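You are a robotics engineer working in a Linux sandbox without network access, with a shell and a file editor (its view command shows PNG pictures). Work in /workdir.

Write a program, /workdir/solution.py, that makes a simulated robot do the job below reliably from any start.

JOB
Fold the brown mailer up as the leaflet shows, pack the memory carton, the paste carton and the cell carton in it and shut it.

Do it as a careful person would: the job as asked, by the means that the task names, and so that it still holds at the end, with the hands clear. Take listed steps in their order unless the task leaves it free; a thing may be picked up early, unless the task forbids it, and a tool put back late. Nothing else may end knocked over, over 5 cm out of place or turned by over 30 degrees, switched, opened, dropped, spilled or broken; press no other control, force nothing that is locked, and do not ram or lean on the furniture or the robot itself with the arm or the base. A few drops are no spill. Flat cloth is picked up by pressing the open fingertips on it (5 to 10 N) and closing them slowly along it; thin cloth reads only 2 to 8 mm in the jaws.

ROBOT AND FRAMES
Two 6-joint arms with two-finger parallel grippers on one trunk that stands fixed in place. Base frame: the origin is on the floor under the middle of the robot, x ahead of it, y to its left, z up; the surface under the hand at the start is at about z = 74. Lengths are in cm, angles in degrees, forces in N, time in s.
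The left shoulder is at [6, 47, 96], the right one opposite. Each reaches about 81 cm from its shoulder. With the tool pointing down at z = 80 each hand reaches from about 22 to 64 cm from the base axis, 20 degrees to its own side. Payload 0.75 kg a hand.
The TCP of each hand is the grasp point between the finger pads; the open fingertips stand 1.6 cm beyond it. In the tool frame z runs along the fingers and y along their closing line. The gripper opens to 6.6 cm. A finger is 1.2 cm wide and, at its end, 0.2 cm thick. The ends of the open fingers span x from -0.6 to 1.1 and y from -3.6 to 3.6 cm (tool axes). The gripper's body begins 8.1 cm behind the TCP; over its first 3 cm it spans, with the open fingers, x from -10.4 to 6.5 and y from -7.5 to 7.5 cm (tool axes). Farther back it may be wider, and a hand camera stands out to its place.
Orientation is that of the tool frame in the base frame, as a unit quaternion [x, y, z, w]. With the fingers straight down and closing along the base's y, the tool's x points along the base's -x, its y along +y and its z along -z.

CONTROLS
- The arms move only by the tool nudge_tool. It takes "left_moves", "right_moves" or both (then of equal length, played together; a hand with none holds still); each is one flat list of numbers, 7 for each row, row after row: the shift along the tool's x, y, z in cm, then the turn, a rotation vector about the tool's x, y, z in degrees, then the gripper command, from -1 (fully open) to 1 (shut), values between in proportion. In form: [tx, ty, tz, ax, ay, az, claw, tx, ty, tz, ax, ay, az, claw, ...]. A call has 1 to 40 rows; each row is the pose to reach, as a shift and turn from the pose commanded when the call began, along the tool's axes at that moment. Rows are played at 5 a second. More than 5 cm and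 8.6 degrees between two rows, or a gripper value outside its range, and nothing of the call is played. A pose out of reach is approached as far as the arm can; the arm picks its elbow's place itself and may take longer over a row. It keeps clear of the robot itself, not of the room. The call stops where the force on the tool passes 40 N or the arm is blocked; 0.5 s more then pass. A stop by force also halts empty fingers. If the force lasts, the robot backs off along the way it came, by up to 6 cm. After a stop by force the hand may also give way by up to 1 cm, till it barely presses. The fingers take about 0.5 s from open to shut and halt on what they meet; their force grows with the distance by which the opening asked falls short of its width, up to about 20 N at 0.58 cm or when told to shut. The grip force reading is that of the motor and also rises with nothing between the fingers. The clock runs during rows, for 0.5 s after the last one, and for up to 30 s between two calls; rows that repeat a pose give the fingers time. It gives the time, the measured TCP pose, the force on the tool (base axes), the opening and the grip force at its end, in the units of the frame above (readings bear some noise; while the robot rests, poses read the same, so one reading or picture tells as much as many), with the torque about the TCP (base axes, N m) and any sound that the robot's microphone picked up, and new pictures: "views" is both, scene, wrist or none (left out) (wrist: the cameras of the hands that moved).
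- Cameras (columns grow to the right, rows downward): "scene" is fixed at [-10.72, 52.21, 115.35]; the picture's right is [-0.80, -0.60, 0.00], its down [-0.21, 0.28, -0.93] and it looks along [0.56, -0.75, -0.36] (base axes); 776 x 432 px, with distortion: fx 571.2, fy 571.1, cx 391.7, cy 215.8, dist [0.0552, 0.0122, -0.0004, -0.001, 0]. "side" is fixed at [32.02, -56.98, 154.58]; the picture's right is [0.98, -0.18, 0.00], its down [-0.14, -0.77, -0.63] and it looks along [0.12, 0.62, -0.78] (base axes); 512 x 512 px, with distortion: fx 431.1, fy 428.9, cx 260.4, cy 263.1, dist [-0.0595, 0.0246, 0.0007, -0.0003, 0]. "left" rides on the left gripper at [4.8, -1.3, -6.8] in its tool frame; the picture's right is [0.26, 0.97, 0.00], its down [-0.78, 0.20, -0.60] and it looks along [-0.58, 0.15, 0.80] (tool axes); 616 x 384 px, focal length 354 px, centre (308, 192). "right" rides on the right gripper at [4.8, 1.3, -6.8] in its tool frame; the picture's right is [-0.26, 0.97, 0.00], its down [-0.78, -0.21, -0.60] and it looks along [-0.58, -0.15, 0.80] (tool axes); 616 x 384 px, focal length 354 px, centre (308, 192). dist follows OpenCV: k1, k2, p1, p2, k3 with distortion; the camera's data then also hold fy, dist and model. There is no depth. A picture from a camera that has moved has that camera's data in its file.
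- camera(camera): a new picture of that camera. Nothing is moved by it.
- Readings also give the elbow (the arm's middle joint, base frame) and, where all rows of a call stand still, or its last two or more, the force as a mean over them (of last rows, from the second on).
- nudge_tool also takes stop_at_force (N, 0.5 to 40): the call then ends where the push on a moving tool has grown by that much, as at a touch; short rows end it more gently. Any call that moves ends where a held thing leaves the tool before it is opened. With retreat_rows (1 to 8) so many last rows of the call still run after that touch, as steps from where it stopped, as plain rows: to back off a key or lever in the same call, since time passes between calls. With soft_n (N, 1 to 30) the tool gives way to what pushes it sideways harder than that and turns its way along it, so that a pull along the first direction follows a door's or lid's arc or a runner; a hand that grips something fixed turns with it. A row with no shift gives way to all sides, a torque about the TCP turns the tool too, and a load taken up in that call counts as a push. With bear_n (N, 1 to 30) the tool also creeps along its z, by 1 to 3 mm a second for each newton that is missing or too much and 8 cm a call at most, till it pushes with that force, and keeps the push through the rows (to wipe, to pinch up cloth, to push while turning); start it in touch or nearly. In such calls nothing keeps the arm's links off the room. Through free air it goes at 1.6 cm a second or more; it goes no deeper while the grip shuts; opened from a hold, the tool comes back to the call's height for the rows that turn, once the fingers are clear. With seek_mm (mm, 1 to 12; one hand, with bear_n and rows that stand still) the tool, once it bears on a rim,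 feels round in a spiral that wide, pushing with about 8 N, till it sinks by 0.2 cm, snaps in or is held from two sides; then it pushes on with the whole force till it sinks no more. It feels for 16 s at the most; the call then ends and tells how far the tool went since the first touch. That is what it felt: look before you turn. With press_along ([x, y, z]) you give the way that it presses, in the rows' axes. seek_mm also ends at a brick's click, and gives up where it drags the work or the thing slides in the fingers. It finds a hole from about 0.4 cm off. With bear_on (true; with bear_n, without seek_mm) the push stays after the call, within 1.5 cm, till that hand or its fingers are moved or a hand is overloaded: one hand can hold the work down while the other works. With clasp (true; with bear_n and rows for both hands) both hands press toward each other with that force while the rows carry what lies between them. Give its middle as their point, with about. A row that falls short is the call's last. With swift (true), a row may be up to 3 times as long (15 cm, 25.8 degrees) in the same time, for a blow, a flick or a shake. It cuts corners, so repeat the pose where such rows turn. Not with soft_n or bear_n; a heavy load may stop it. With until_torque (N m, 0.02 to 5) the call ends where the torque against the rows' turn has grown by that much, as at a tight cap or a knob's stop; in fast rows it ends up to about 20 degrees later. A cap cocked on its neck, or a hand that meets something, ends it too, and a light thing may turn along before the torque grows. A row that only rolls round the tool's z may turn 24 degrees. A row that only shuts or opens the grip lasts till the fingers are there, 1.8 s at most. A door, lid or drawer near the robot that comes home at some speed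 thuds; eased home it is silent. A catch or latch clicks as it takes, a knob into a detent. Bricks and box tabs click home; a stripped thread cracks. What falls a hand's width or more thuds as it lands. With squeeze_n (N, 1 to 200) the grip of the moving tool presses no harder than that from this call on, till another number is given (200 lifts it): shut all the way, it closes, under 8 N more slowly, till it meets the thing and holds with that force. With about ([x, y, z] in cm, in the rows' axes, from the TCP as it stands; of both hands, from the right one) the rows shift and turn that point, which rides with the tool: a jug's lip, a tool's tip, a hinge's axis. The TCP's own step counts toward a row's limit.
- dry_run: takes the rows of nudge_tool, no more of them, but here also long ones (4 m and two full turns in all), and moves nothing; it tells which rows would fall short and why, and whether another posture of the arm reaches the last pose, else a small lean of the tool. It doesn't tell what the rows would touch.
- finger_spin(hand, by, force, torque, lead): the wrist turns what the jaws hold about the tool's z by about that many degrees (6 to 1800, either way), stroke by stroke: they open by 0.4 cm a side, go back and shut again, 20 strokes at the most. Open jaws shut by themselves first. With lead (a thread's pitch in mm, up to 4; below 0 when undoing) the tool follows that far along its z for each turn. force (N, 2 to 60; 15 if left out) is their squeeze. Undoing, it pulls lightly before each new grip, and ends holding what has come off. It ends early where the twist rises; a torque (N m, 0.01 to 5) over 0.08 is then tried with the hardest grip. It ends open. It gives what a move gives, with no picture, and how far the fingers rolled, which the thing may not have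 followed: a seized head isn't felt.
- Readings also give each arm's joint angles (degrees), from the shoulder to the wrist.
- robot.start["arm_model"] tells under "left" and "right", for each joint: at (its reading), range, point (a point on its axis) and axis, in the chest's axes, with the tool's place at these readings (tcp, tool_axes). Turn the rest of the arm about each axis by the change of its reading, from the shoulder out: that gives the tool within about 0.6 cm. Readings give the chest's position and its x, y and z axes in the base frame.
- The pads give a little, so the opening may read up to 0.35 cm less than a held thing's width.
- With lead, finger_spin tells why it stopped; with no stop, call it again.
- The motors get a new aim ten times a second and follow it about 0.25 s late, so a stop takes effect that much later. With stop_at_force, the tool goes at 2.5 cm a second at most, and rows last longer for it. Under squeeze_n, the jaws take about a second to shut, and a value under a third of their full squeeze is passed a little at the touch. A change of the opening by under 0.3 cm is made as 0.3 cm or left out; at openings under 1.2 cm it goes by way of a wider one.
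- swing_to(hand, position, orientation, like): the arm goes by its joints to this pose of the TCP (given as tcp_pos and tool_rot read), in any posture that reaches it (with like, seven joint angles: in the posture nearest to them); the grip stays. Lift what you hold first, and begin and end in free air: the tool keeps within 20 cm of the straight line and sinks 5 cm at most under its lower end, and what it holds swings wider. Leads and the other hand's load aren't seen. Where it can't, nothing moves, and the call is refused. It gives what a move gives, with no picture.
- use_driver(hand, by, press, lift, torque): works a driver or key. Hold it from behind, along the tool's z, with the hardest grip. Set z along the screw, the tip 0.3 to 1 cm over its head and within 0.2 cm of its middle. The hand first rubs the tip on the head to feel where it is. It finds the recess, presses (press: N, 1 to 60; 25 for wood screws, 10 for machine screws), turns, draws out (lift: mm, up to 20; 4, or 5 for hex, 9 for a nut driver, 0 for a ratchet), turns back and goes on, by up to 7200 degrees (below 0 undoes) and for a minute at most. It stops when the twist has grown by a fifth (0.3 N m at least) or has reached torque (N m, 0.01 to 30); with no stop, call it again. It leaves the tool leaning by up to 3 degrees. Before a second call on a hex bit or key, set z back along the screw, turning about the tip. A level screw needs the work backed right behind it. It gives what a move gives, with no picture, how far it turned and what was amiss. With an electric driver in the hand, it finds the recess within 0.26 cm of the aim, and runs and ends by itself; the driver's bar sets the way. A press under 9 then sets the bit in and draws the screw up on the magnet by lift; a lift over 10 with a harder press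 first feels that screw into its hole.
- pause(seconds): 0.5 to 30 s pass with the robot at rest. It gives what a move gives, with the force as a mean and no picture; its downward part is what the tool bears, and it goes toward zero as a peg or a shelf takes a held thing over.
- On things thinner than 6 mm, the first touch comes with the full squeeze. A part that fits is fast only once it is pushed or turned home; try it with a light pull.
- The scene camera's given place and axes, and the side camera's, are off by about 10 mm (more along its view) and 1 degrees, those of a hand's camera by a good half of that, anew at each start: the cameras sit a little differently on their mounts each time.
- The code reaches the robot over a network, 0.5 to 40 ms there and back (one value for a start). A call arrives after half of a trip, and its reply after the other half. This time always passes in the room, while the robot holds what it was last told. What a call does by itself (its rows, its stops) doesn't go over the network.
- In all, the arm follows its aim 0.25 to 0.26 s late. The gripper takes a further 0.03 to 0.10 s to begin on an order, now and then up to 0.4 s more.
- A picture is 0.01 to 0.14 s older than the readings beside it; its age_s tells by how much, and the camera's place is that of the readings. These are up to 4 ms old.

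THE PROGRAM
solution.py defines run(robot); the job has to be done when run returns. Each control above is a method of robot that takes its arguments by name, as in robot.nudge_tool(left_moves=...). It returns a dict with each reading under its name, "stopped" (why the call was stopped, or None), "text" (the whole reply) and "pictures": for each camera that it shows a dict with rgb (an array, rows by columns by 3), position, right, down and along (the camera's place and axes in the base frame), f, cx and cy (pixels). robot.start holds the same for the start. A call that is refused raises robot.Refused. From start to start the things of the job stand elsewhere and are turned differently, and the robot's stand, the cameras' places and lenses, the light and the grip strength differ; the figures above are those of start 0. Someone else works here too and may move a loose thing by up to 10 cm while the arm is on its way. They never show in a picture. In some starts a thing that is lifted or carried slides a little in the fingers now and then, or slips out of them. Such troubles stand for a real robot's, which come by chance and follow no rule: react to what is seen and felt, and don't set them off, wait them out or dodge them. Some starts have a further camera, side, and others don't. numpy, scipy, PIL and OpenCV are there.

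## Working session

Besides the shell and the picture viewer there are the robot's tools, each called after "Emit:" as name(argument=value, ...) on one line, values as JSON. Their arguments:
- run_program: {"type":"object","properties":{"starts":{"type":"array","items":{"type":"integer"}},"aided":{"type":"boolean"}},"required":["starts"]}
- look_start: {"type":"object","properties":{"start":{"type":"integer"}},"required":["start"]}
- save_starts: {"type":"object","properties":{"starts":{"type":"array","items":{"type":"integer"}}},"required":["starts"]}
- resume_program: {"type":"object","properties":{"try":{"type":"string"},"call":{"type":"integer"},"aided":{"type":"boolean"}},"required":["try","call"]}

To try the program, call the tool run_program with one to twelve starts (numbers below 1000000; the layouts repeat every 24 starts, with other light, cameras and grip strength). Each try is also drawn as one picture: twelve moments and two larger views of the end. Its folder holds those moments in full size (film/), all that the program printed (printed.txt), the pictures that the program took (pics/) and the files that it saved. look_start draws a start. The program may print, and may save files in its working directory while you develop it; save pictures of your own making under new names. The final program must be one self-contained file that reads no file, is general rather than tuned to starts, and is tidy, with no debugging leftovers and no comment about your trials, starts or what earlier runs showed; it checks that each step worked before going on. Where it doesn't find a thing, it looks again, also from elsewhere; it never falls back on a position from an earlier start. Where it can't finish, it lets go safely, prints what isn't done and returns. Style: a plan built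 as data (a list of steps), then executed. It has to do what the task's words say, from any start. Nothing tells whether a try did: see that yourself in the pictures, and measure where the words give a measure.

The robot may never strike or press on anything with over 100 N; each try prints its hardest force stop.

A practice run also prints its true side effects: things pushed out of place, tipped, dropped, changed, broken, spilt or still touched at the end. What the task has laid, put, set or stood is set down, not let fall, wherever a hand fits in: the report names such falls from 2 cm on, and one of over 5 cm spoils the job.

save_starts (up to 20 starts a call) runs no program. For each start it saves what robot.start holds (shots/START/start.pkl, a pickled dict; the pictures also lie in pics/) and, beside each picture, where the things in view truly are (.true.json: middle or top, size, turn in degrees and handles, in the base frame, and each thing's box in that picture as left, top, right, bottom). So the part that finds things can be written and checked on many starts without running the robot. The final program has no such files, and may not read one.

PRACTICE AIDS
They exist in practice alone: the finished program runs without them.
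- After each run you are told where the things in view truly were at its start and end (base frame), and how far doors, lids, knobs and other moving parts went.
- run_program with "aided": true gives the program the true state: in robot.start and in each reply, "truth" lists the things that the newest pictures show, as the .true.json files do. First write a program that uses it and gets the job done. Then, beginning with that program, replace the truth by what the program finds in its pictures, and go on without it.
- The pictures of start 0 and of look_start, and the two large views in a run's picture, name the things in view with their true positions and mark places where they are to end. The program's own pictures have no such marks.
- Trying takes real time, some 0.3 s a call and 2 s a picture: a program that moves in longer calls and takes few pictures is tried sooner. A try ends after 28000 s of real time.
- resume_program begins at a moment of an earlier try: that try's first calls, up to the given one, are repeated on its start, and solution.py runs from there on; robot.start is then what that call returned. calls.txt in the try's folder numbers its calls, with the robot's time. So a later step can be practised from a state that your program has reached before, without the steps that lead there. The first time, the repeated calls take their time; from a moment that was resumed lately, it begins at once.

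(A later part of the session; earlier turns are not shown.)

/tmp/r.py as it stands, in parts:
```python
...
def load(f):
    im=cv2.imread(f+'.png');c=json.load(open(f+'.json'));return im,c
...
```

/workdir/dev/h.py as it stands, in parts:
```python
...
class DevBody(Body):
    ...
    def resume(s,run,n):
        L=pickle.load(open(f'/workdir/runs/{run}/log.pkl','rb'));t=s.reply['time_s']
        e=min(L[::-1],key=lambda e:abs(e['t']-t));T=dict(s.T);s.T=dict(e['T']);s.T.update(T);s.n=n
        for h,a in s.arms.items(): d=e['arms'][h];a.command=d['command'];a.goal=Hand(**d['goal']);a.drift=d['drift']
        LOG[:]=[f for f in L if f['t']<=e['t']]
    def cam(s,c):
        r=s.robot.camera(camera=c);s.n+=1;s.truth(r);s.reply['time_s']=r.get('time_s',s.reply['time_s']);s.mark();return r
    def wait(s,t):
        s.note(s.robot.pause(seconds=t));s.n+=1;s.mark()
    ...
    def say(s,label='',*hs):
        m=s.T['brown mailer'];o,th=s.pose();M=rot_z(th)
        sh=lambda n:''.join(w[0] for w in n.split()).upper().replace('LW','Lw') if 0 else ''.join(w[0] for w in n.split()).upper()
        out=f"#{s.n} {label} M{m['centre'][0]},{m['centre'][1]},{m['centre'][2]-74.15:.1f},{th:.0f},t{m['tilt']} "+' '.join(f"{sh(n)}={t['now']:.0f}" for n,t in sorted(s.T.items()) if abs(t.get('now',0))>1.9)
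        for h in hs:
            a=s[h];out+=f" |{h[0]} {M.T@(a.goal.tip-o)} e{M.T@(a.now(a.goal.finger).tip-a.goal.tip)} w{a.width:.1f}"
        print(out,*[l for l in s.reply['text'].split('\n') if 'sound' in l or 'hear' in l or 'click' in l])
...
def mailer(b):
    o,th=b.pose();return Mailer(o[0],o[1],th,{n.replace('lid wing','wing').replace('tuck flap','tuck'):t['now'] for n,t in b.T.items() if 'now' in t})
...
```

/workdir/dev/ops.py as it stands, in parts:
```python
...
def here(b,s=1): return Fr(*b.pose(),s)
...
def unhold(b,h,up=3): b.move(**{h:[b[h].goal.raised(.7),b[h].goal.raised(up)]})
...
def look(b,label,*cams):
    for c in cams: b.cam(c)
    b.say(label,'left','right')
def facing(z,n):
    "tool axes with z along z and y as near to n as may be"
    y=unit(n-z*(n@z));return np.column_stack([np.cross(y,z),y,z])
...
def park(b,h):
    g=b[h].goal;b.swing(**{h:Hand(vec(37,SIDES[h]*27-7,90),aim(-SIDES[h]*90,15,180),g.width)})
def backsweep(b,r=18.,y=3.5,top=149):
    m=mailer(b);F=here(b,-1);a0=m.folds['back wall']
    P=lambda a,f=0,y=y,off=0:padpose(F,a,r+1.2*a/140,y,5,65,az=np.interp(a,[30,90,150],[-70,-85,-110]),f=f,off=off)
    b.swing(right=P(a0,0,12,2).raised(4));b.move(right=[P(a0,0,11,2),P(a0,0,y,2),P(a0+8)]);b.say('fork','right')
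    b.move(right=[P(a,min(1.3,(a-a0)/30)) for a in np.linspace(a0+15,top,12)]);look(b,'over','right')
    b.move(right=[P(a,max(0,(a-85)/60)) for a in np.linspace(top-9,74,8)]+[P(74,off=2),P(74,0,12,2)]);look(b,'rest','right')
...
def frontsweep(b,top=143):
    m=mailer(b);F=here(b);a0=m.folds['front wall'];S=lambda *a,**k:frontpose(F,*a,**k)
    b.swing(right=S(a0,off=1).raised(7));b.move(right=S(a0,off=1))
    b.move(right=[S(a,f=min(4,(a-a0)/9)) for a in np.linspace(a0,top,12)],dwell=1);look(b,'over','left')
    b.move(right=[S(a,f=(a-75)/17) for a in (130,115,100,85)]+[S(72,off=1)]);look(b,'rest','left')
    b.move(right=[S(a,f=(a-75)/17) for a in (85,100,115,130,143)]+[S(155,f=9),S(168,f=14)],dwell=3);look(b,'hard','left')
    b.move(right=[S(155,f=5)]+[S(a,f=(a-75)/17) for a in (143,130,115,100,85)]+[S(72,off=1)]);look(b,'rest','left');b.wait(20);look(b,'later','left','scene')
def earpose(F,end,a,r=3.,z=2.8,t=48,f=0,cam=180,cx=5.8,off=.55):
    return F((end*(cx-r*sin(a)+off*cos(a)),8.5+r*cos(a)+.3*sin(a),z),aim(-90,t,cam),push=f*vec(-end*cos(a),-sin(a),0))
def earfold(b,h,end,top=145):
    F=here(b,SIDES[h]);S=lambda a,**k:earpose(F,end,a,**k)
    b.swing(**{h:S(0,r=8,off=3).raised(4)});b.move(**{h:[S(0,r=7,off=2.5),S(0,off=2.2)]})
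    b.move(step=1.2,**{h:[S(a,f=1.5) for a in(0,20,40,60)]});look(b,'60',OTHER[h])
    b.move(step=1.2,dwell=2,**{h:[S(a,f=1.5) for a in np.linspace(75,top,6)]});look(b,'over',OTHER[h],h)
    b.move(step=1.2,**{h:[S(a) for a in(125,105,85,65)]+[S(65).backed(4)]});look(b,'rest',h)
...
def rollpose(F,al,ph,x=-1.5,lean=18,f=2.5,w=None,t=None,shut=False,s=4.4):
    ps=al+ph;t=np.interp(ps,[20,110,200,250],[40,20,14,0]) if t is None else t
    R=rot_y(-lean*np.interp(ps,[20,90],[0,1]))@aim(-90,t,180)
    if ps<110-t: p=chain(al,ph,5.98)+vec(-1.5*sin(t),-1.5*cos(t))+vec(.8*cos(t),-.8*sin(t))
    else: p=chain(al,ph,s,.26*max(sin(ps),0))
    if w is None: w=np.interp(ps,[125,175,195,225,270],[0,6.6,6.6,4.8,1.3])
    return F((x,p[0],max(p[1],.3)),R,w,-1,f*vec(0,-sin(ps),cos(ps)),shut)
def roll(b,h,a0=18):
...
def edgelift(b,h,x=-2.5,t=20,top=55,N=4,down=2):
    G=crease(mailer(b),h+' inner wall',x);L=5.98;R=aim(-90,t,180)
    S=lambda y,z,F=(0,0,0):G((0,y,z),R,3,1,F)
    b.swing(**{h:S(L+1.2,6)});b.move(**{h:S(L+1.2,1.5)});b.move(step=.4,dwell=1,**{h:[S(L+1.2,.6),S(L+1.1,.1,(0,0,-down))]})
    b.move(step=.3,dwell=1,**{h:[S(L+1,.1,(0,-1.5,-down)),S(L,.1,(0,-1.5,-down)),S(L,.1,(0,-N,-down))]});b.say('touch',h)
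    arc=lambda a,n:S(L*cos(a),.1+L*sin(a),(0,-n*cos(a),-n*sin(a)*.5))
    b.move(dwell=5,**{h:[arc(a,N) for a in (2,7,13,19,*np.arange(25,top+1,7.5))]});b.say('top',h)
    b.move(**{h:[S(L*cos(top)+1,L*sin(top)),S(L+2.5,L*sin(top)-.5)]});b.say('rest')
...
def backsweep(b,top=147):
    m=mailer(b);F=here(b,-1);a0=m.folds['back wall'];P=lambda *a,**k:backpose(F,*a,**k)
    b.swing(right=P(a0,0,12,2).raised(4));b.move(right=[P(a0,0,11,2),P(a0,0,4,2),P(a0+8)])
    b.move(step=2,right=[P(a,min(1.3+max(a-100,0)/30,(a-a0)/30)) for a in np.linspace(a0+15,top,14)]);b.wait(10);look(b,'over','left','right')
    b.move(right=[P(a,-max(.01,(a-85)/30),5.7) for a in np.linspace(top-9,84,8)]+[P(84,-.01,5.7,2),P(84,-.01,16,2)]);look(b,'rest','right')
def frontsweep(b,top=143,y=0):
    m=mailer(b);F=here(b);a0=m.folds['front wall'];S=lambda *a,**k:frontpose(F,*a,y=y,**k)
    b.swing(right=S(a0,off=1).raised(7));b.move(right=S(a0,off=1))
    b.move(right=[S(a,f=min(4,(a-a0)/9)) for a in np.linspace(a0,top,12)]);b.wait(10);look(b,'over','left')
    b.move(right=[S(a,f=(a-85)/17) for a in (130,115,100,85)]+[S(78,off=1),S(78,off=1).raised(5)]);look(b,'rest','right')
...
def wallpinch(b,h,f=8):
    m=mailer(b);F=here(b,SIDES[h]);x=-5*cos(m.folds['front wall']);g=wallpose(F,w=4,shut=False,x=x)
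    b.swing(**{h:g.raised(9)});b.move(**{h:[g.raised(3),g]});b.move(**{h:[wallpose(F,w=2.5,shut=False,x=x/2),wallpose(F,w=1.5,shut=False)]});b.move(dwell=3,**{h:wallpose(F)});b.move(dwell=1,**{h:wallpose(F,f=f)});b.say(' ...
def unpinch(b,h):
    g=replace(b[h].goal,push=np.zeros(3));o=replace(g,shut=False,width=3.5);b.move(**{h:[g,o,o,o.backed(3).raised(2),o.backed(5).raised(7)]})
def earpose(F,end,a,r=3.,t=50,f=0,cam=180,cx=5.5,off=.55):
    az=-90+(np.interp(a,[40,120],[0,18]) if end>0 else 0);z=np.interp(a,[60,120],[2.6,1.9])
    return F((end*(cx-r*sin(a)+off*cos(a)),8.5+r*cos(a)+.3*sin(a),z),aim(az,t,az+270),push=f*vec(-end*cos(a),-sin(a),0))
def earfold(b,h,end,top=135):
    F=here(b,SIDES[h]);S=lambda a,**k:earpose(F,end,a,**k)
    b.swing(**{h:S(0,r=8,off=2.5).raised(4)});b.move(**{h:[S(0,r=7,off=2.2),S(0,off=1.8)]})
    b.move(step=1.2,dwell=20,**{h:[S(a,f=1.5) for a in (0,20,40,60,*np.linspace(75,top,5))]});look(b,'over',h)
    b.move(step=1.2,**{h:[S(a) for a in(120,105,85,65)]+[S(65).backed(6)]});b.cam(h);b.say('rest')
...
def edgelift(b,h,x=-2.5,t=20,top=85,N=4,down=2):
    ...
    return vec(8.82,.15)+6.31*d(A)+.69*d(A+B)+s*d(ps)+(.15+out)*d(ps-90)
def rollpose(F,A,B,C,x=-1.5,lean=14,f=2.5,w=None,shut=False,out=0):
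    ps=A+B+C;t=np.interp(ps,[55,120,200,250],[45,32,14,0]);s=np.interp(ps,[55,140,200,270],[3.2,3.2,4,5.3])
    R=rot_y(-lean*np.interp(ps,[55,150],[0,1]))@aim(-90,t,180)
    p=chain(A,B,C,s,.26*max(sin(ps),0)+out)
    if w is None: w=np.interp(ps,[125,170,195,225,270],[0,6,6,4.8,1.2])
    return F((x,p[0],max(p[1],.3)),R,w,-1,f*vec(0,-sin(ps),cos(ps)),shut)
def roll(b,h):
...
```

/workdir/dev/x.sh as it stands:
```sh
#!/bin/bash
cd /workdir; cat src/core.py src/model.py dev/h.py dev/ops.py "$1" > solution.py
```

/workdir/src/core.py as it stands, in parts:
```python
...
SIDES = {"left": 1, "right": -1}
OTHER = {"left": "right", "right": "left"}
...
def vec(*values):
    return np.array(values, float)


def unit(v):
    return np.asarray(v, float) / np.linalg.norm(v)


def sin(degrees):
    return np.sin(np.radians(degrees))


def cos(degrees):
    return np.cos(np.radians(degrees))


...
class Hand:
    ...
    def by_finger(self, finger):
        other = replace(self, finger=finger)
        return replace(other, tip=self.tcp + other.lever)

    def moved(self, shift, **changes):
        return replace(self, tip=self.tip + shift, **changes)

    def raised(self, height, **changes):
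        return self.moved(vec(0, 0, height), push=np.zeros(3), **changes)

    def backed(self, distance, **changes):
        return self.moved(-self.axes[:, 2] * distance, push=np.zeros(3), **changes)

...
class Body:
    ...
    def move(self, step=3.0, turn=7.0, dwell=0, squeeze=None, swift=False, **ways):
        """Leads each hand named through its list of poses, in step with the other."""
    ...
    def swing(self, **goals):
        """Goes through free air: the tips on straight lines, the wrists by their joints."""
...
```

```bash
cd /workdir; sed -i 's/def rollpose(F,A,B,C,x=-1.5,lean=14/def rollpose(F,A,B,C,x=-.7,lean=21/' dev/ops.py; cat >> dev/ops.py <<'E'
def lowfork(F,a,f=0,y=6.2,off=0,w=5,r=8.6,be=27):
    e=vec(cos(a),0,sin(a));n=vec(-sin(a),0,cos(a));u=unit(vec(0,cos(be),0)+sin(be)*e-.08*n)
    return F(vec(5.15,y,.15)+r*e-(.15+off)*n,facing(-u,n),w,-1,n*f)
def upright(b,h,top=93):
    m=mailer(b);F=here(b,SIDES[h]);a0=m.folds['back wall']+m.folds['lid']/3;P=lambda *a,**k:lowfork(F,*a,**k)
    b.swing(**{h:P(a0,0,17,2).raised(3)});b.move(**{h:[P(a0,0,15,2),P(a0,0,6.2,2)]});b.move(step=1.5,dwell=15,**{h:[P(a0),P((a0+top)/2,1),P(top,2)]});look(b,'pushed',h)
    b.move(**{h:[P(82),P(82,0,6.2,1.8),P(82,0,16,1.8)]});b.cam('scene');b.say('upright')
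E
cat > /tmp/j.py <<'E'
def job(b):
    b.resume('049_start20',46)
    backsweep(b);park(b,'right');frontsweep(b,y=5);b.move(right=b['right'].goal.raised(4).moved(vec(0,-8,0)));wallpinch(b,'right');unhold(b,'left',9)
    earfold(b,'left',1);earfold(b,'left',-1);b.move(left=b['left'].goal.raised(8));park(b,'left');unpinch(b,'right');park(b,'right');wallpinch(b,'left')
    earfold(b,'right',-1);earfold(b,'right',1);upright(b,'right');edgelift(b,'right');roll(b,'right')
E
dev/x.sh /tmp/j.py; python3 dev/fake2.py 20 049_start20 46 2>&1 | grep -v '^#' | tail
```

```text
FAILED the right arm can't reach [ 55.6 -28.4  79. ]
```

```bash
cd /workdir; sed 's/upright(b,.right.);//' /tmp/j.py > /tmp/k.py; dev/x.sh /tmp/k.py; python3 dev/fake2.py 20 049_start20 46 2>&1 | grep -v '^#' | tail; dev/x.sh /tmp/j.py
```

```text
FAKE ARMS 2.9 mount rail 5
```

Emit:
resume_program(try="049_start20", call=46, aided=true)

```text
start 20: the program ran to its end; ended at 268 s after 89 calls; force stops 0; side effects: wj mailer front is still touched; wj mailer right inner is still touched; picture: runs/052_start20/film.png
truly, at the start (base frame, cm): brown mailer middle [34.5, -7.5, 74.1], turned -103.0 degrees; memory carton middle [42.7, 19.2, 74.8], turned -171.0 degrees; brown mailer inside top [34.9, -7.6, 74.3], turned -103.0 degrees; paste carton middle [67.5, 13.2, 74.9], turned 131.0 degrees; cell carton middle [48.7, 9.3, 74.8], turned 88.0 degrees; brown mailer back wall middle [42.6, -9.3, 74.1], turned to -0.0 degrees (shut 90.0, open 0.0); brown mailer front wall middle [26.5, -5.7, 74.1], turned to 0.0 degrees (shut 90.0, open 0.0); brown mailer right outer wall middle [31.9, -19.3, 74.1], turned to -0.0 degrees (shut 90.0, open 0.0); brown mailer right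 back ear middle [40.1, -19.8, 74.1], turned to 0.0 degrees (shut 90.0, open 0.0); brown mailer right front ear middle [24.2, -16.3, 74.1], turned to -0.0 degrees (shut 90.0, open 0.0); brown mailer right wall top middle [31.2, -22.7, 74.1], turned to -0.0 degrees (shut 90.0, open 0.0); brown mailer left outer wall middle [37.1, 4.2, 74.1], turned to -0.0 degrees (shut 90.0, open 0.0); brown mailer left back ear middle [44.8, 1.2, 74.1], turned to 0.0 degrees (shut 90.0, open 0.0); brown mailer left front ear middle [28.9, 4.7, 74.1], turned to -0.0 degrees (shut 90.0, open 0.0); brown mailer lid middle [50.6, -11.1, 74.1], turned to -0.0 degrees (shut 90.0, open 0.0); brown mailer right inner wall middle [30.4, -26.0, 74.1], turned to -0.0 degrees (shut 90.0, open 0.0)
truly, at the end (base frame, cm): brown mailer middle [42.7, -10.2, 74.2], turned -92.0 degrees; memory carton middle [42.7, 19.2, 74.8], turned -171.0 degrees; brown mailer inside top [43.1, -10.2, 74.3], turned -92.0 degrees; paste carton middle [67.5, 13.2, 74.9], turned 131.0 degrees; cell carton middle [50.0, 9.0, 74.8], turned 91.0 degrees; brown mailer right inner wall middle [42.4, -18.6, 81.0], turned to 67.5 degrees (shut 90.0, open 0.0); brown mailer front wall middle [37.5, -10.0, 77.3], turned to 88.8 degrees (shut 90.0, open 0.0); brown mailer right wall top middle [42.3, -21.7, 80.2], turned to 38.4 degrees (shut 90.0, open 0.0); brown mailer left front ear middle [40.0, -1.5, 77.2], turned to 86.4 degrees (shut 90.0, open 0.0); brown mailer right front ear middle [39.4, -18.6, 77.2], turned to 89.4 degrees (shut 90.0, open 0.0); brown mailer right outer wall middle [42.3, -20.4, 77.0], turned to 64.1 degrees (shut 90.0, open 0.0); brown mailer right back ear middle [46.2, -19.2, 77.7], turned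 to 80.0 degrees (shut 90.0, open 0.0); brown mailer left back ear middle [46.9, -1.1, 77.6], turned to 71.2 degrees (shut 90.0, open 0.0); brown mailer left outer wall middle [43.1, 1.8, 74.2], turned to 0.2 degrees (shut 90.0, open 0.0); brown mailer right lid wing middle [50.5, -20.5, 85.0], turned to 1.0 degrees (shut 90.0, open 0.0); brown mailer back wall middle [48.7, -10.4, 77.2], turned to 74.0 degrees (shut 90.0, open 0.0)
truly, parts that move: brown mailer back wall turns from 90 (shut) to 0 (open) degrees: -0 at the start, -0 to 92.8 on the way, 74 at the end; brown mailer front wall turns from 90 (shut) to 0 (open) degrees: 0 at the start, 0 to 140.9 on the way, 88.8 at the end; brown mailer right outer wall turns from 90 (shut) to 0 (open) degrees: -0 at the start, -0 to 90.4 on the way, 64.1 at the end; brown mailer right back ear turns from 90 (shut) to 0 (open) degrees: 0 at the start, -23.6 to 125.6 on the way, 80 at the end; brown mailer right front ear turns from 90 (shut) to 0 (open) degrees: -0 at the start, -10.6 to 156.2 on the way, 89.4 at the end; brown mailer right wall top turns from 90 (shut) to 0 (open) degrees: -0 at the start, -0 to 71.8 on the way, 38.4 at the end; brown mailer left outer wall turns from 90 (shut) to 0 (open) degrees: -0 at the start, -0.1 to 1.5 on the way, 0.2 at the end; brown mailer left back ear turns from 90 (shut) to 0 (open) degrees: 0 at the start, -22.8 to 126.1 on the way, 71.2 at the end
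.2
#76 rest M42.3,-10.8,0.0,-2,t0 BW=70 FW=88 LBE=71 RBE=-3
#80 over M42.3,-10.8,0.0,-2,t0 BW=70 FW=88 LBE=71 LFE=151 RBE=-3 |l [-2.9  6.6  3.2] e[-0.3 -0.2 -0.1] w0.0 |r [-5.1 -2.9  4.2] e[-0.3  0.2  0.1] w0.2
#82 rest M42.3,-10.8,0.0,-2,t0 BW=70 FW=88 LBE=71 LFE=86 RBE=-3
#91 wallpinch M42.6,-10.6,0.0,-2,t0 BW=70 FW=87 LBE=71 LFE=86 RBE=-3 |l [-5.2  2.9  4.2] e[-0.1  0.1 -0.2] w0.2
#95 over M42.6,-10.6,0.0,-2,t0 BW=70 FW=87 LBE=71 LFE=86 RBE=-3 RFE=156 |l [-5.2  2.9  4.2] e[-0.1  0.1 -0.2] w0.2 |r [-3.  -6.6  3.2] e[-0.7  0.4 -0. ] w0.0
#97 rest M42.6,-10.6,0.0,-2,t0 BW=70 FW=87 LBE=71 LFE=86 RBE=-3 RFE=89
#101 over M42.9,-10.1,-0.1,0,t0 BW=69 FW=88 LBE=71 LFE=86 RBE=126 RFE=89 |l [-5.4  2.6  4.2] e[ 0.2  0.3 -0.2] w0.2 |r [ 3.3 -7.2  3.2] e[0.2 0.3 0.3] w0.0
#103 rest M42.9,-10.1,0.0,0,t0 BW=69 FW=88 LBE=71 LFE=86 RBE=71 RFE=89
#107 pushed M42.8,-10.2,0.1,-1,t2 BW=93 FW=91 LBE=71 LFE=86 RBE=71 RFE=89 |l [-5.4  2.6  4.2] e[ 0.1  0.4 -0.2] w0.2 |r [ 5.1 -6.   8.7] e[-0.6  0.2 -0.1] w5.1
#109 upright M42.8,-10.2,0.0,-1,t0 BW=87 FW=88 LBE=71 LFE=86 RBE=71 RFE=89
#115 top M42.8,-10.1,-0.1,-1,t0 BW=76 FW=89 LBE=71 LFE=86 RBE=86 RFE=89 RIW=7 ROW=78 RWT=8 |l [-5.4  2.5  4.2] e[ 0.2  0.5 -0.2] w0.2 |r [-2.5 -9.9 11.9] e[-0.3 -0.1 -0.2] w3.0
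#118 rest M42.8,-10.1,0.0,-1,t0 BW=76 FW=89 LBE=71 LFE=86 RBE=71 RFE=89 ROW=37 |l [-5.4  2.5  4.2] e[ 0.2  0.5 -0.2] w0.2 |r [ -2.5 -21.8  11.8] e[-0.2  0.1  0. ] w3.0
#122 up M42.8,-10.1,0.0,-1,t0 BW=73 FW=89 LBE=71 LFE=86 RBE=90 RFE=90 RIW=9 ROW=90 RWT=11 |l [-5.4  2.5  4.2] e[ 0.2  0.5 -0.2] w0.2 |r [-0.7 -7.9 10.3] e[-0.4  0.3  0.1] w0.0
#125 level M42.8,-10.1,-0.1,-1,t0 BW=73 FW=89 LBE=71 LFE=86 RBE=88 RFE=89 RIW=36 ROW=86 RWT=72 |l [-5.4  2.5  4.2] e[ 0.2  0.5 -0.2] w0.2 |r [-0.7 -4.2  6.1] e[-0.5  0.  -0.1] w6.0
#127 225 M42.8,-10.1,-0.1,-1,t0 BW=74 FW=89 LBE=71 LFE=86 RBE=89 RFE=89 RIW=81 ROW=88 RWT=63 |l [-5.4  2.5  4.2] e[ 0.2  0.5 -0.2] w0.2 |r [-0.7 -4.8  3.3] e[ 0.1 -0.5 -0. ] w4.8
#129 265 M42.8,-10.1,-0.1,-1,t0 BW=74 FW=88 LBE=71 LFE=86 RBE=89 RFE=89 RIW=111 ROW=90 RWT=59 |l [-5.4  2.5  4.2] e[ 0.2  0.5 -0.2] w0.2 |r [-0.7 -7.5  1.3] e[0.3 0.3 0.8] w1.7
#132 squeezed M42.8,-10.1,-0.1,-1,t0 BW=74 FW=88 LBE=71 LFE=86 RBE=90 RFE=90 RIW=122 ROW=90 RWT=58 |l [-5.4  2.5  4.2] e[ 0.2  0.5 -0.2] w0.2 |r [-0.7 -8.   1.2] e[ 0.3 -0.   0.8] w0.8
#135 rest M42.7,-10.2,0.0,-2,t0 BW=74 FW=89 LBE=71 LFE=86 RBE=80 RFE=89 RIW=68 ROW=64 RWT=38 |l [-5.3  2.5  4.2] e[ 0.1  0.4 -0.2] w0.2 |r [-3.  -8.4  7.7] e[-0.  -0.2  0. ] w3.0
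```

```bash
cd /workdir; head -8 runs/052_start20/printed.txt; ls runs/052_start20/pics | grep png | tail -12; cat dev/mont.py
```

```text
#52 over M42.3,-10.8,-0.1,-3,t0 BW=35 FW=30 LBE=-23 L=9 RBE=-24 RFE=24 |l [ 1.  13.4  0.3] e[-0.2  0.1  0. ] w0.0 |r [-1.4 -6.3  5.4] e[-1.1  0.2 -0.4] w3.9
#55 rest M42.3,-10.8,-0.1,-3,t0 BW=35 FW=30 LBE=-10 L=9 RBE=-3 RFE=24 |l [ 1.  13.4  0.3] e[-0.2  0.1  0. ] w0.0 |r [  8.6 -15.9   8.5] e[-0.3  0.4 -0.2] w4.1
#61 over M42.4,-10.8,-0.1,-3,t0 BW=86 FW=141 LBE=-10 LFE=-9 LWT=2 RBE=-3 RFE=-11 |l [ 0.9 13.4  0.3] e[-0.2  0.2 -0. ] w0.0 |r [-1.6  5.   3.4] e[0.3 0.3 0.2] w0.0
#63 rest M42.4,-10.8,-0.1,-3,t0 BW=86 FW=83 LBE=-10 LWT=2 RBE=-3 |l [ 0.9 13.4  0.3] e[-0.2  0.2 -0. ] w0.0 |r [-8.   5.   9.9] e[-0.1 -0.  -0.2] w0.0
#69 wallpinch M42.3,-10.7,-0.1,-3,t0 BW=86 FW=87 LBE=-10 LWT=2 RBE=-3 |r [-5.  -3.1  4.2] e[-0.3  0.2  0.1] w0.2
#74 over M42.3,-10.8,-0.1,-2,t0 BW=70 FW=88 LBE=126 RBE=-3 |l [3.1 6.6 3.2] e[0.5 0.1 0. ] w0.0 |r [-5.1 -2.9  4.2] e[-0.3  0.2  0.1] w0.2
#76 rest M42.3,-10.8,0.0,-2,t0 BW=70 FW=88 LBE=71 RBE=-3
#80 over M42.3,-10.8,0.0,-2,t0 BW=70 FW=88 LBE=71 LFE=151 RBE=-3 |l [-2.9  6.6  3.2] e[-0.3 -0.2 -0.1] w0.0 |r [-5.1 -2.9  4.2] e[-0.3  0.2  0.1] w0.2
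139_scene.png
146_right.png
149_right.png
153_right.png
155_left.png
156_right.png
158_left.png
160_left.png
163_left.png
164_scene.png
166_left.png
167_right.png
import sys,cv2,numpy as np,os
def mont(files,out,n=2,scale=1.0,rot=False):
    ims=[]
    if os.path.exists(out): os.remove(out)
    files=[f for f in files if os.path.exists(f)]
    for f in files:
        im=cv2.imread(f)
        if rot and ('left' in os.path.basename(f) or 'right' in os.path.basename(f)): im=im[::-1,::-1].copy()
        im=cv2.resize(im,None,fx=scale,fy=scale,interpolation=cv2.INTER_CUBIC if scale>1 else cv2.INTER_AREA)
        cv2.putText(im,os.path.basename(f)[:-4],(5,16),0,0.5,(0,255,255),1)
        ims.append(im)
    H=max(i.shape[0] for i in ims);W=max(i.shape[1] for i in ims)
    ims=[cv2.copyMakeBorder(i,0,H-i.shape[0],0,W-i.shape[1],0) for i in ims]
    while len(ims)%n: ims.append(np.zeros_like(ims[0]))
    cv2.imwrite(out,np.vstack([np.hstack(ims[i:i+n]) for i in range(0,len(ims),n)]))
if __name__=='__main__':
    mont(sys.argv[3:],'/tmp/m.png',int(sys.argv[1]),float(sys.argv[2]),True)
```

```bash
cd /workdir; P=runs/052_start20/pics; python3 dev/mont.py 2 1 $P/160_left.png $P/163_left.png $P/164_scene.png $P/167_right.png
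```

```text
(no output)
```

View /tmp/m.png

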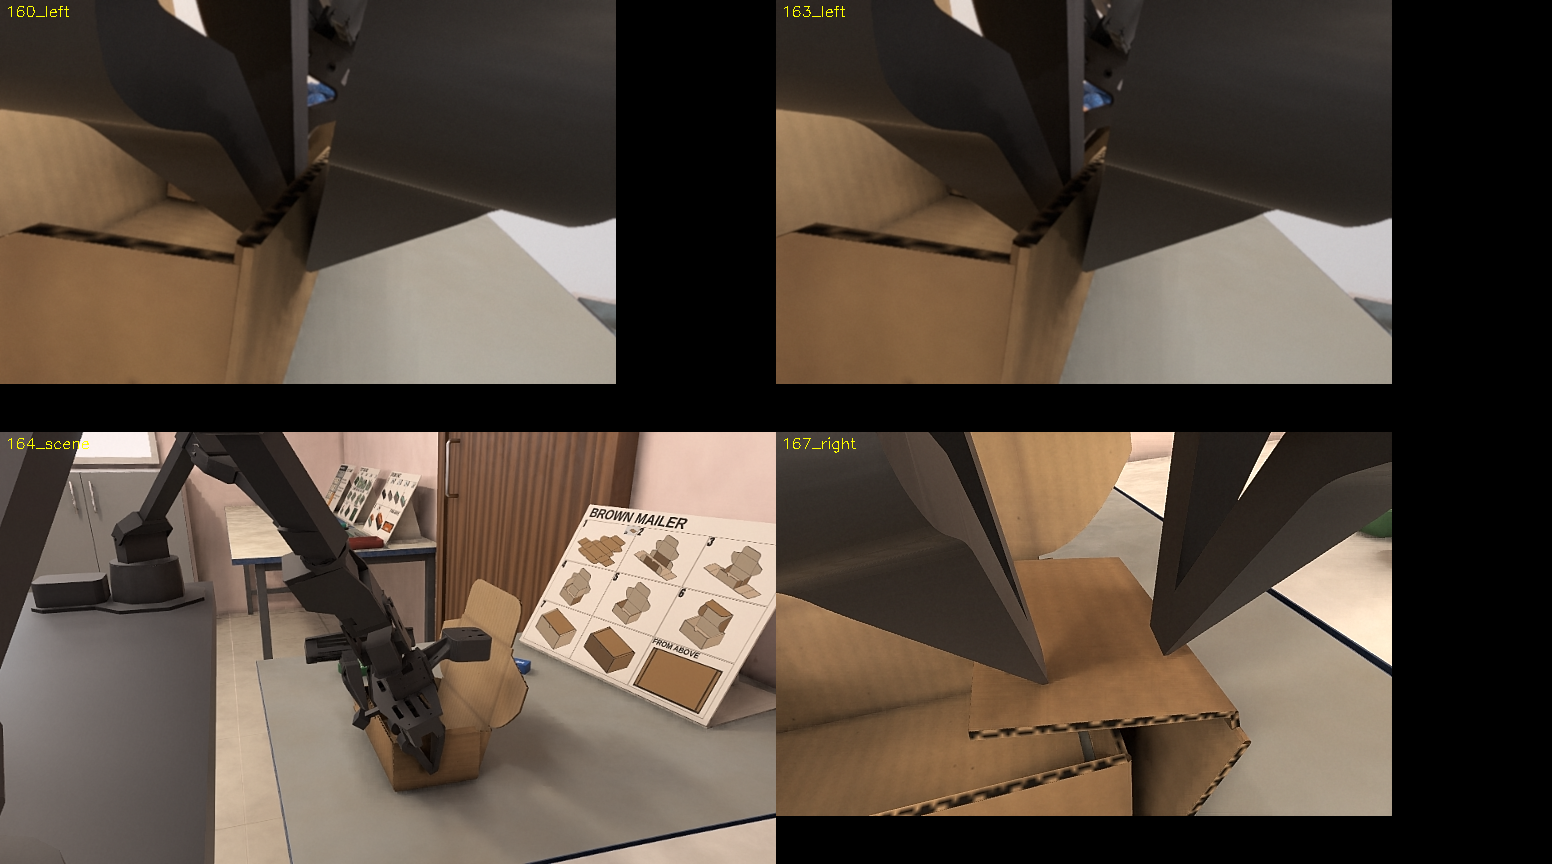

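```bash
cd /workdir; cat >> dev/ops.py <<'E'
def seat(b,h,f=12):
    g=b[h].goal;o=OTHER[h];b.move(dwell=3,squeeze=5,**{h:g});b.move(dwell=3,step=.3,**{h:replace(g,push=vec(0,0,-f))});look(b,'pressed',o);b.move(squeeze=200,dwell=2,**{h:g})
def letgo(b,h):
    g=replace(b[h].goal.by_finger(0),shut=False,width=3);b.move(**{h:[g,g,g.backed(7),g.backed(7).raised(6)]});look(b,'rest',h)
def reroll(b,h):
    F=here(b,SIDES[h]);S=lambda *a,**k:rollpose(F,*a,**k);o=OTHER[h]
    g=S(91,85,12,f=0,w=6.6).moved(F.M@vec(0,1.6,0));b.swing(**{h:g.raised(7)});b.move(step=1.5,**{h:[g.raised(3),g.moved(vec(0,0,-.3)),S(91,85,12)]});look(b,'level',o,h)
    b.move(step=1,**{h:[S(91,90,k) for k in(20,32,45)]});look(b,'225',o)
    b.move(step=1,**{h:[S(90,90,k) for k in(60,75,85)]});look(b,'265',o)
    b.move(dwell=4,**{h:S(90,90,90,f=0,w=1,shut=True)});look(b,'squeezed',o)
E
cat > /tmp/j.py <<'E'
def job(b):
    b.resume('052_start20',130)
    seat(b,'right');letgo(b,'right')
    if b.T['right inner wall']['now']<80 or type(b.robot).__name__=='Fake':
        if type(b.robot).__name__!='Fake': upright(b,'right')
        reroll(b,'right');seat(b,'right');letgo(b,'right')
E
dev/x.sh /tmp/j.py; python3 dev/fake2.py 20 052_start20 130 2>&1 | grep -v '^#' | tail
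```

```text
FAKE ARMS 2.3 mount rail 5
FAKE ARMS 2.3 mount rail 5
```

Emit:
resume_program(try="052_start20", call=130, aided=true)

```text
start 20: the program ran to its end; ended at 305 s after 28 calls; force stops 0; side effects: wj mailer front is still touched; picture: runs/053_start20/film.png
truly, at the start (base frame, cm): brown mailer middle [34.5, -7.5, 74.1], turned -103.0 degrees; memory carton middle [42.7, 19.2, 74.8], turned -171.0 degrees; brown mailer inside top [34.9, -7.6, 74.3], turned -103.0 degrees; paste carton middle [67.5, 13.2, 74.9], turned 131.0 degrees; cell carton middle [48.7, 9.3, 74.8], turned 88.0 degrees; brown mailer back wall middle [42.6, -9.3, 74.1], turned to -0.0 degrees (shut 90.0, open 0.0); brown mailer front wall middle [26.5, -5.7, 74.1], turned to 0.0 degrees (shut 90.0, open 0.0); brown mailer right outer wall middle [31.9, -19.3, 74.1], turned to -0.0 degrees (shut 90.0, open 0.0); brown mailer right back ear middle [40.1, -19.8, 74.1], turned to 0.0 degrees (shut 90.0, open 0.0); brown mailer right front ear middle [24.2, -16.3, 74.1], turned to -0.0 degrees (shut 90.0, open 0.0); brown mailer right wall top middle [31.2, -22.7, 74.1], turned to -0.0 degrees (shut 90.0, open 0.0); brown mailer left outer wall middle [37.1, 4.2, 74.1], turned to -0.0 degrees (shut 90.0, open 0.0); brown mailer left back ear middle [44.8, 1.2, 74.1], turned to 0.0 degrees (shut 90.0, open 0.0); brown mailer left front ear middle [28.9, 4.7, 74.1], turned to -0.0 degrees (shut 90.0, open 0.0); brown mailer lid middle [50.6, -11.1, 74.1], turned to -0.0 degrees (shut 90.0, open 0.0); brown mailer right inner wall middle [30.4, -26.0, 74.1], turned to -0.0 degrees (shut 90.0, open 0.0)
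truly, at the end (base frame, cm): brown mailer middle [42.9, -10.0, 74.2], turned -91.0 degrees; memory carton middle [42.7, 19.2, 74.8], turned -171.0 degrees; brown mailer inside top [43.3, -10.0, 74.3], turned -91.0 degrees; paste carton middle [67.5, 13.2, 74.9], turned 131.0 degrees; cell carton middle [50.0, 9.0, 74.8], turned 91.0 degrees; brown mailer front wall middle [37.7, -9.9, 77.3], turned to 88.2 degrees (shut 90.0, open 0.0); brown mailer left front ear middle [40.1, -1.3, 77.2], turned to 86.4 degrees (shut 90.0, open 0.0); brown mailer left back ear middle [46.4, -0.8, 77.4], turned to 71.2 degrees (shut 90.0, open 0.0); brown mailer right lid wing middle [48.9, -20.1, 85.4], turned to -0.4 degrees (shut 90.0, open 0.0); brown mailer left outer wall middle [43.1, 2.0, 74.2], turned to 0.4 degrees (shut 90.0, open 0.0); brown mailer back wall middle [48.4, -10.1, 77.3], turned to 84.2 degrees (shut 90.0, open 0.0); brown mailer right front ear middle [39.8, -18.5, 77.2], turned to 88.4 degrees (shut 90.0, open 0.0); brown mailer right inner wall middle [42.7, -23.4, 78.9], turned to 70.9 degrees (shut 90.0, open 0.0); brown mailer lid middle [49.1, -10.1, 85.4], turned to 0.8 degrees (shut 90.0, open 0.0); brown mailer left wall top middle [43.2, 5.5, 74.2], turned to 0.9 degrees (shut 90.0, open 0.0); brown mailer right back ear middle [46.1, -19.3, 77.4], turned to 70.9 degrees (shut 90.0, open 0.0)
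truly, parts that move: brown mailer back wall turns from 90 (shut) to 0 (open) degrees: -0 at the start, -0 to 92.8 on the way, 84.2 at the end; brown mailer front wall turns from 90 (shut) to 0 (open) degrees: 0 at the start, 0 to 140.9 on the way, 88.2 at the end; brown mailer right outer wall turns from 90 (shut) to 0 (open) degrees: -0 at the start, -0 to 90.4 on the way, 14.3 at the end; brown mailer right back ear turns from 90 (shut) to 0 (open) degrees: 0 at the start, -23.6 to 125.6 on the way, 70.9 at the end; brown mailer right front ear turns from 90 (shut) to 0 (open) degrees: -0 at the start, -10.6 to 156.2 on the way, 88.4 at the end; brown mailer right wall top turns from 90 (shut) to 0 (open) degrees: -0 at the start, -0 to 80.1 on the way, 56.9 at the end; brown mailer left outer wall turns from 90 (shut) to 0 (open) degrees: -0 at the start, -0.1 to 1.5 on the way, 0.4 at the end; brown mailer left back ear turns from 90 (shut) to 0 (open) degrees: 0 at the start, -22.8 to 126.1 on the way, 71.2 at the end
#133 pressed M42.7,-10.2,-0.1,-2,t0 BW=74 FW=88 LBE=71 LFE=86 RBE=90 RFE=90 RIW=122 ROW=90 RWT=50 |l [-5.3  2.5  4.2] e[ 0.1  0.4 -0.2] w0.2 |r [-0.5 -7.9  1.2] e[-0.4  0.4  0. ] w1.5
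#136 rest M42.7,-10.2,0.0,-2,t0 BW=75 FW=88 LBE=71 LFE=86 RBE=74 RFE=89 RIW=71 ROW=51 RWT=37 |l [-5.3  2.5  4.2] e[ 0.1  0.4 -0.2] w0.2 |r [-3.  -8.4 13.7] e[-0.1 -0.1  0. ] w3.0
#140 pushed M42.6,-10.3,0.2,-2,t2 BW=93 FW=91 LBE=71 LFE=86 RBE=88 RFE=89 RIW=73 ROW=45 RWT=37 |l [-5.2  2.6  4.2] e[ 0.1  0.4 -0.2] w0.2 |r [ 4.9 -6.1  8.7] e[-0.5  0.1  0. ] w5.1
#142 upright M42.6,-10.3,0.0,-2,t0 BW=85 FW=89 LBE=71 LFE=86 RBE=81 RFE=89 RIW=71 ROW=45 RWT=37
#146 level M43.0,-9.8,-0.1,0,t0 BW=88 FW=90 LBE=71 LFE=86 RBE=77 RFE=89 RIW=47 ROW=23 RWT=80 |l [-5.5  2.3  4.2] e[ 0.4  0.6 -0.2] w0.2 |r [-1.2 -4.7  6.1] e[ 1.2 -2.4 -0.2] w6.2
#148 225 M43.0,-9.7,-0.1,0,t0 BW=88 FW=90 LBE=71 LFE=86 RBE=91 RFE=92 RIW=103 ROW=18 RWT=66 |l [-5.5  2.2  4.2] e[ 0.5  0.6 -0.2] w0.2 |r [-1.3 -5.4  3.3] e[ 0.2 -0.8 -0.2] w4.8
#150 265 M43.0,-9.7,0.0,0,t0 BW=87 FW=90 LBE=71 LFE=86 RBE=89 RFE=89 RIW=115 ROW=21 RWT=65 |l [-5.5  2.2  4.2] e[ 0.5  0.6 -0.2] w0.2 |r [-1.4 -8.1  1.3] e[ 0.5 -0.3  0.4] w1.6
#152 squeezed M42.9,-9.9,0.0,0,t0 BW=87 FW=89 LBE=71 LFE=86 RBE=89 RFE=89 RIW=116 ROW=17 RWT=56 |l [-5.4  2.4  4.2] e[ 0.4  0.6 -0.3] w0.2 |r [-1.3 -8.4  1.2] e[ 0.3 -0.1  0.6] w0.2
#155 pressed M42.9,-9.9,0.0,-1,t0 BW=86 FW=89 LBE=71 LFE=86 RBE=88 RFE=88 RIW=116 ROW=13 RWT=57 |l [-5.5  2.3  4.2] e[ 0.3  0.6 -0.3] w0.2 |r [-1.1 -8.4  1.2] e[ 0.  -0.1  0.4] w0.3
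#158 rest M42.9,-10.0,0.0,-1,t0 BW=84 FW=88 LBE=71 LFE=86 RBE=71 RFE=88 RIW=71 ROW=14 RWT=57 |l [-5.5  2.4  4.2] e[ 0.2  0.5 -0.3] w0.2 |r [-3.7 -8.7 13.7] e[-0.2  0.1 -0. ] w3.0
```

```bash
cd /workdir
cat >> dev/ops.py <<'E'
def earfold(b,h,end,top=None):
    top=top or (162 if end>0 else 138)
    m=mailer(b);F=here(b,SIDES[h]);cx=5.3+3.2*cos(m.folds['back wall' if end>0 else 'front wall']);S=lambda a,**k:earpose(F,end,a,cx=cx if end<0 else np.interp(a,[60,130],[cx,6.4]),**k)
    b.swing(**{h:S(0,r=8,off=2.).raised(4)});b.move(**{h:[S(0,r=7,off=1.8),S(0,off=1.5)]})
    b.move(step=1.2,**{h:[S(a,f=2) for a in (0,20,40,60,*np.linspace(75,top,6))]});b.wait(8);look(b,'over',h)
    b.move(step=1.2,**{h:[S(a) for a in(135,120,105,85,65)]+[S(65).backed(6)]});b.cam(h);b.say('rest')
def roll(b,h):
    m=mailer(b);F=here(b,SIDES[h]);S=lambda *a,**k:rollpose(F,*a,**k);o=OTHER[h];A,B,C=[m.folds[f'{h} {n}'] for n in('outer wall','wall top','inner wall')]
    g=S(A,B,C,f=0,out=1.5);out=F.M@vec(0,1,0);b.swing(**{h:g.moved(out*4).raised(6)});b.move(**{h:[g.moved(out*2).raised(1),g]})
    b.move(step=1.5,**{h:[S(A+(91-A)*u,B+8*u,C+8*u,f=1.5*u) for u in(0,.25,.5,.75,1)]});look(b,'up',h)
    b.move(step=1.5,**{h:[S(91,k,12) for k in(45,60,75,85)]});look(b,'level',h)
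    b.move(step=1,**{h:[S(91,90,k) for k in(20,32,45)]});look(b,'225',h)
    b.move(step=1,**{h:[S(90,90,k) for k in(60,75,85)]});look(b,'265',h)
    b.move(dwell=4,**{h:S(90,90,90,f=0,w=1,shut=True)});look(b,'squeezed',h)
E
cat > /tmp/j.py <<'E'
def job(b):
    b.resume('052_start20',97)
    earfold(b,'right',1);b.move(right=b['right'].goal.raised(5));edgelift(b,'right',top=74)
    if type(b.robot).__name__!='Fake': upright(b,'right',91)
    roll(b,'right');seat(b,'right');letgo(b,'right')
E
dev/x.sh /tmp/j.py; python3 dev/fake2.py 20 052_start20 97 2>&1 | grep -v '^#' | tail
```

```text
FAKE ARMS 2.8 mount rail 5
```

Emit:
resume_program(try="052_start20", call=97, aided=true)

```text
start 20: the program ran to its end; ended at 279 s after 41 calls; force stops 0; side effects: wj mailer front is still touched; picture: runs/054_start20/film.png
truly, at the start (base frame, cm): brown mailer middle [34.5, -7.5, 74.1], turned -103.0 degrees; memory carton middle [42.7, 19.2, 74.8], turned -171.0 degrees; brown mailer inside top [34.9, -7.6, 74.3], turned -103.0 degrees; paste carton middle [67.5, 13.2, 74.9], turned 131.0 degrees; cell carton middle [48.7, 9.3, 74.8], turned 88.0 degrees; brown mailer back wall middle [42.6, -9.3, 74.1], turned to -0.0 degrees (shut 90.0, open 0.0); brown mailer front wall middle [26.5, -5.7, 74.1], turned to 0.0 degrees (shut 90.0, open 0.0); brown mailer right outer wall middle [31.9, -19.3, 74.1], turned to -0.0 degrees (shut 90.0, open 0.0); brown mailer right back ear middle [40.1, -19.8, 74.1], turned to 0.0 degrees (shut 90.0, open 0.0); brown mailer right front ear middle [24.2, -16.3, 74.1], turned to -0.0 degrees (shut 90.0, open 0.0); brown mailer right wall top middle [31.2, -22.7, 74.1], turned to -0.0 degrees (shut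 90.0, open 0.0); brown mailer left outer wall middle [37.1, 4.2, 74.1], turned to -0.0 degrees (shut 90.0, open 0.0); brown mailer left back ear middle [44.8, 1.2, 74.1], turned to 0.0 degrees (shut 90.0, open 0.0); brown mailer left front ear middle [28.9, 4.7, 74.1], turned to -0.0 degrees (shut 90.0, open 0.0); brown mailer lid middle [50.6, -11.1, 74.1], turned to -0.0 degrees (shut 90.0, open 0.0); brown mailer right inner wall middle [30.4, -26.0, 74.1], turned to -0.0 degrees (shut 90.0, open 0.0)
truly, at the end (base frame, cm): brown mailer middle [43.0, -9.9, 74.1], turned -90.0 degrees; memory carton middle [42.7, 19.2, 74.8], turned -171.0 degrees; brown mailer inside top [43.4, -9.9, 74.3], turned -90.0 degrees; paste carton middle [67.5, 13.2, 74.9], turned 131.0 degrees; cell carton middle [50.0, 9.0, 74.8], turned 91.0 degrees; brown mailer front wall middle [37.7, -9.9, 77.3], turned to 87.1 degrees (shut 90.0, open 0.0); brown mailer left front ear middle [40.0, -1.3, 77.3], turned to 86.4 degrees (shut 90.0, open 0.0); brown mailer right wall top middle [43.1, -18.4, 80.6], turned to 69.6 degrees (shut 90.0, open 0.0); brown mailer left back ear middle [46.3, -0.7, 77.3], turned to 71.2 degrees (shut 90.0, open 0.0); brown mailer right lid wing middle [49.0, -19.9, 85.4], turned to 0.5 degrees (shut 90.0, open 0.0); brown mailer left outer wall middle [43.0, 2.1, 74.2], turned to 0.4 degrees (shut 90.0, open 0.0); brown mailer back wall middle [48.4, -9.9, 77.3], turned to 85.6 degrees (shut 90.0, open 0.0); brown mailer right front ear middle [40.0, -18.5, 77.3], turned to 89.5 degrees (shut 90.0, open 0.0); brown mailer right inner wall middle [43.1, -18.1, 77.6], turned to 108.9 degrees (shut 90.0, open 0.0); brown mailer right outer wall middle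 [43.1, -18.8, 77.3], turned to 89.8 degrees (shut 90.0, open 0.0); brown mailer lid middle [49.0, -9.9, 85.4], turned to 0.8 degrees (shut 90.0, open 0.0)
truly, parts that move: brown mailer back wall turns from 90 (shut) to 0 (open) degrees: -0 at the start, -0 to 92.7 on the way, 85.6 at the end; brown mailer front wall turns from 90 (shut) to 0 (open) degrees: 0 at the start, 0 to 140.9 on the way, 87.1 at the end; brown mailer right outer wall turns from 90 (shut) to 0 (open) degrees: -0 at the start, -0 to 90.4 on the way, 89.8 at the end; brown mailer right back ear turns from 90 (shut) to 0 (open) degrees: 0 at the start, -23.6 to 143.2 on the way, 89.5 at the end; brown mailer right front ear turns from 90 (shut) to 0 (open) degrees: -0 at the start, -10.6 to 156.2 on the way, 89.5 at the end; brown mailer right wall top turns from 90 (shut) to 0 (open) degrees: -0 at the start, -0 to 97.4 on the way, 69.6 at the end; brown mailer left outer wall turns from 90 (shut) to 0 (open) degrees: -0 at the start, -0.1 to 1.5 on the way, 0.4 at the end; brown mailer left back ear turns from 90 (shut) to 0 (open) degrees: 0 at the start, -22.8 to 126.1 on the way, 71.2 at the end
#102 over M43.0,-10.1,-0.1,0,t0 BW=56 FW=88 LBE=71 LFE=86 RBE=143 RFE=89 |l [-5.5  2.6  4.2] e[ 0.2  0.4 -0.2] w0.2 |r [ 4.3 -6.4  3.2] e[ 0.7 -0.1  0.3] w0.0
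#104 rest M43.0,-10.1,0.0,0,t0 BW=65 FW=88 LBE=71 LFE=86 RBE=84 RFE=89
#111 top M43.0,-9.9,-0.1,0,t0 BW=65 FW=89 LBE=71 LFE=86 RBE=84 RFE=89 RIW=7 ROW=69 RWT=8 |l [-5.5  2.4  4.2] e[ 0.3  0.5 -0.2] w0.2 |r [ -2.5 -12.3  11.4] e[-0.4  0.3 -0.1] w3.0
#114 rest M43.0,-9.9,0.0,0,t0 BW=65 FW=89 LBE=71 LFE=86 RBE=84 RFE=89 ROW=31 |l [-5.5  2.4  4.2] e[ 0.3  0.5 -0.2] w0.2 |r [ -2.5 -23.3   9.9] e[-0.2  0.2 -0.1] w3.0
#118 pushed M42.9,-10.0,0.1,0,t2 BW=93 FW=91 LBE=71 LFE=86 RBE=87 RFE=89 ROW=31 |l [-5.4  2.5  4.2] e[ 0.3  0.5 -0.2] w0.2 |r [ 5.2 -6.1  8.8] e[-0.7  0.3 -0.1] w5.0
#120 upright M42.9,-10.0,0.0,0,t0 BW=87 FW=89 LBE=71 LFE=86 RBE=84 RFE=89 ROW=31
#124 up M42.9,-10.0,0.0,0,t0 BW=87 FW=89 LBE=71 LFE=86 RBE=90 RFE=90 RIW=9 ROW=90 RWT=11 |l [-5.4  2.5  4.2] e[ 0.3  0.5 -0.2] w0.2 |r [-0.7 -7.9 10.3] e[-0.3  0.3  0. ] w0.0
#126 level M42.9,-10.0,-0.1,0,t0 BW=86 FW=89 LBE=71 LFE=86 RBE=89 RFE=89 RIW=11 ROW=87 RWT=94 |l [-5.4  2.5  4.2] e[ 0.3  0.5 -0.2] w0.2 |r [-0.7 -4.2  6.1] e[-0.4 -0.1 -0.2] w6.0
#128 225 M42.9,-10.0,-0.1,0,t0 BW=86 FW=89 LBE=71 LFE=86 RBE=89 RFE=89 RIW=45 ROW=89 RWT=97 |l [-5.4  2.5  4.2] e[ 0.3  0.5 -0.2] w0.2 |r [-0.7 -4.8  3.3] e[ 0.1 -0.5 -0.1] w4.7
#130 265 M42.9,-10.0,-0.1,-1,t0 BW=86 FW=88 LBE=71 LFE=86 RBE=89 RFE=89 RIW=66 ROW=89 RWT=96 |l [-5.5  2.4  4.2] e[ 0.3  0.5 -0.2] w0.2 |r [-0.6 -7.5  1.3] e[0.2 0.9 0.9] w2.3
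#132 squeezed M42.9,-10.0,-0.1,-1,t0 BW=86 FW=88 LBE=71 LFE=86 RBE=89 RFE=89 RIW=78 ROW=89 RWT=87 |l [-5.5  2.4  4.2] e[ 0.3  0.5 -0.2] w0.2 |r [-0.6 -8.   1.2] e[0.2 1.1 1.1] w2.0
#135 pressed M42.8,-10.1,-0.1,-1,t0 BW=86 FW=88 LBE=71 LFE=86 RBE=89 RFE=89 RIW=78 ROW=89 RWT=87 |l [-5.4  2.5  4.2] e[ 0.2  0.4 -0.2] w0.2 |r [-0.5 -7.9  1.2] e[-0.5  1.2  0.1] w2.4
#138 rest M43.0,-9.9,-0.1,0,t0 BW=86 FW=87 LBE=71 LFE=86 RBE=90 RFE=90 RIW=109 ROW=90 RWT=70 |l [-5.5  2.4  4.2] e[ 0.3  0.5 -0.2] w0.2 |r [-3.3 -8.6 13.7] e[-0.2 -0.1 -0. ] w3.0
```

```bash
cd /workdir; cat > dev/lg.py <<'E'
import pickle,sys,numpy as np
L=pickle.load(open(f'/workdir/runs/{sys.argv[1]}/log.pkl','rb'));a,c=int(sys.argv[2]),int(sys.argv[3]);h=sys.argv[4] if len(sys.argv)>4 else 'right'
for e in L:
    if a<=e['n']<=c:
        r=e['r'];print(e['n'],r['time_s'],'w',r[h+'_grip_width'],'g',r[h+'_gripper_force'],'F',r[h+'_wrist_force'],[l[:90] for l in r['text'].split('\n') if not l.startswith(('left_','right_','time','chest'))][:3])
E
python3 dev/lg.py 054_start20 129 138; grep -n -i 'click' runs/054_start20/*.txt | head; ls runs/054_start20/pics | grep png | tail -4
```

```text
129 270.3 w 2.32 g 20.4 F [-1.0, 4.7, 14.3] ["right joints allow a turn about the tool's z of: [100.0, -240.0]"]
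130 270.3 w 2.32 g 20.4 F [-1.0, 4.7, 14.3] ["right joints allow a turn about the tool's z of: [100.0, -240.0]"]
131 271.9 w 2.05 g 19.6 F [-3.5, -1.1, 16.7] ["right joints allow a turn about the tool's z of: [100.0, -240.0]"]
132 271.9 w 2.05 g 19.6 F [-3.5, -1.1, 16.7] ["right joints allow a turn about the tool's z of: [100.0, -240.0]"]
133 273.2 w 2.13 g 5.7 F [-3.2, -1.7, 9.8] ["right joints allow a turn about the tool's z of: [100.0, -240.0]"]
134 274.9 w 2.35 g 4.1 F [2.8, 4.6, 12.8] ["right joints allow a turn about the tool's z of: [100.0, -240.0]"]
135 274.9 w 2.35 g 4.1 F [2.8, 4.6, 12.8] ["right joints allow a turn about the tool's z of: [100.0, -240.0]"]
136 276.4 w 0.84 g 20.9 F [1.4, 1.9, -5.6] ["right joints allow a turn about the tool's z of: [100.0, -240.0]"]
137 278.5 w 3.05 g 0.1 F [0.6, -0.4, -6.3] ["right joints allow a turn about the tool's z of: [110.0, -230.0]"]
138 278.5 w 3.05 g 0.1 F [0.6, -0.4, -6.3] ["right joints allow a turn about the tool's z of: [110.0, -230.0]"]
164_right.png
166_right.png
170_left.png
173_right.png
```

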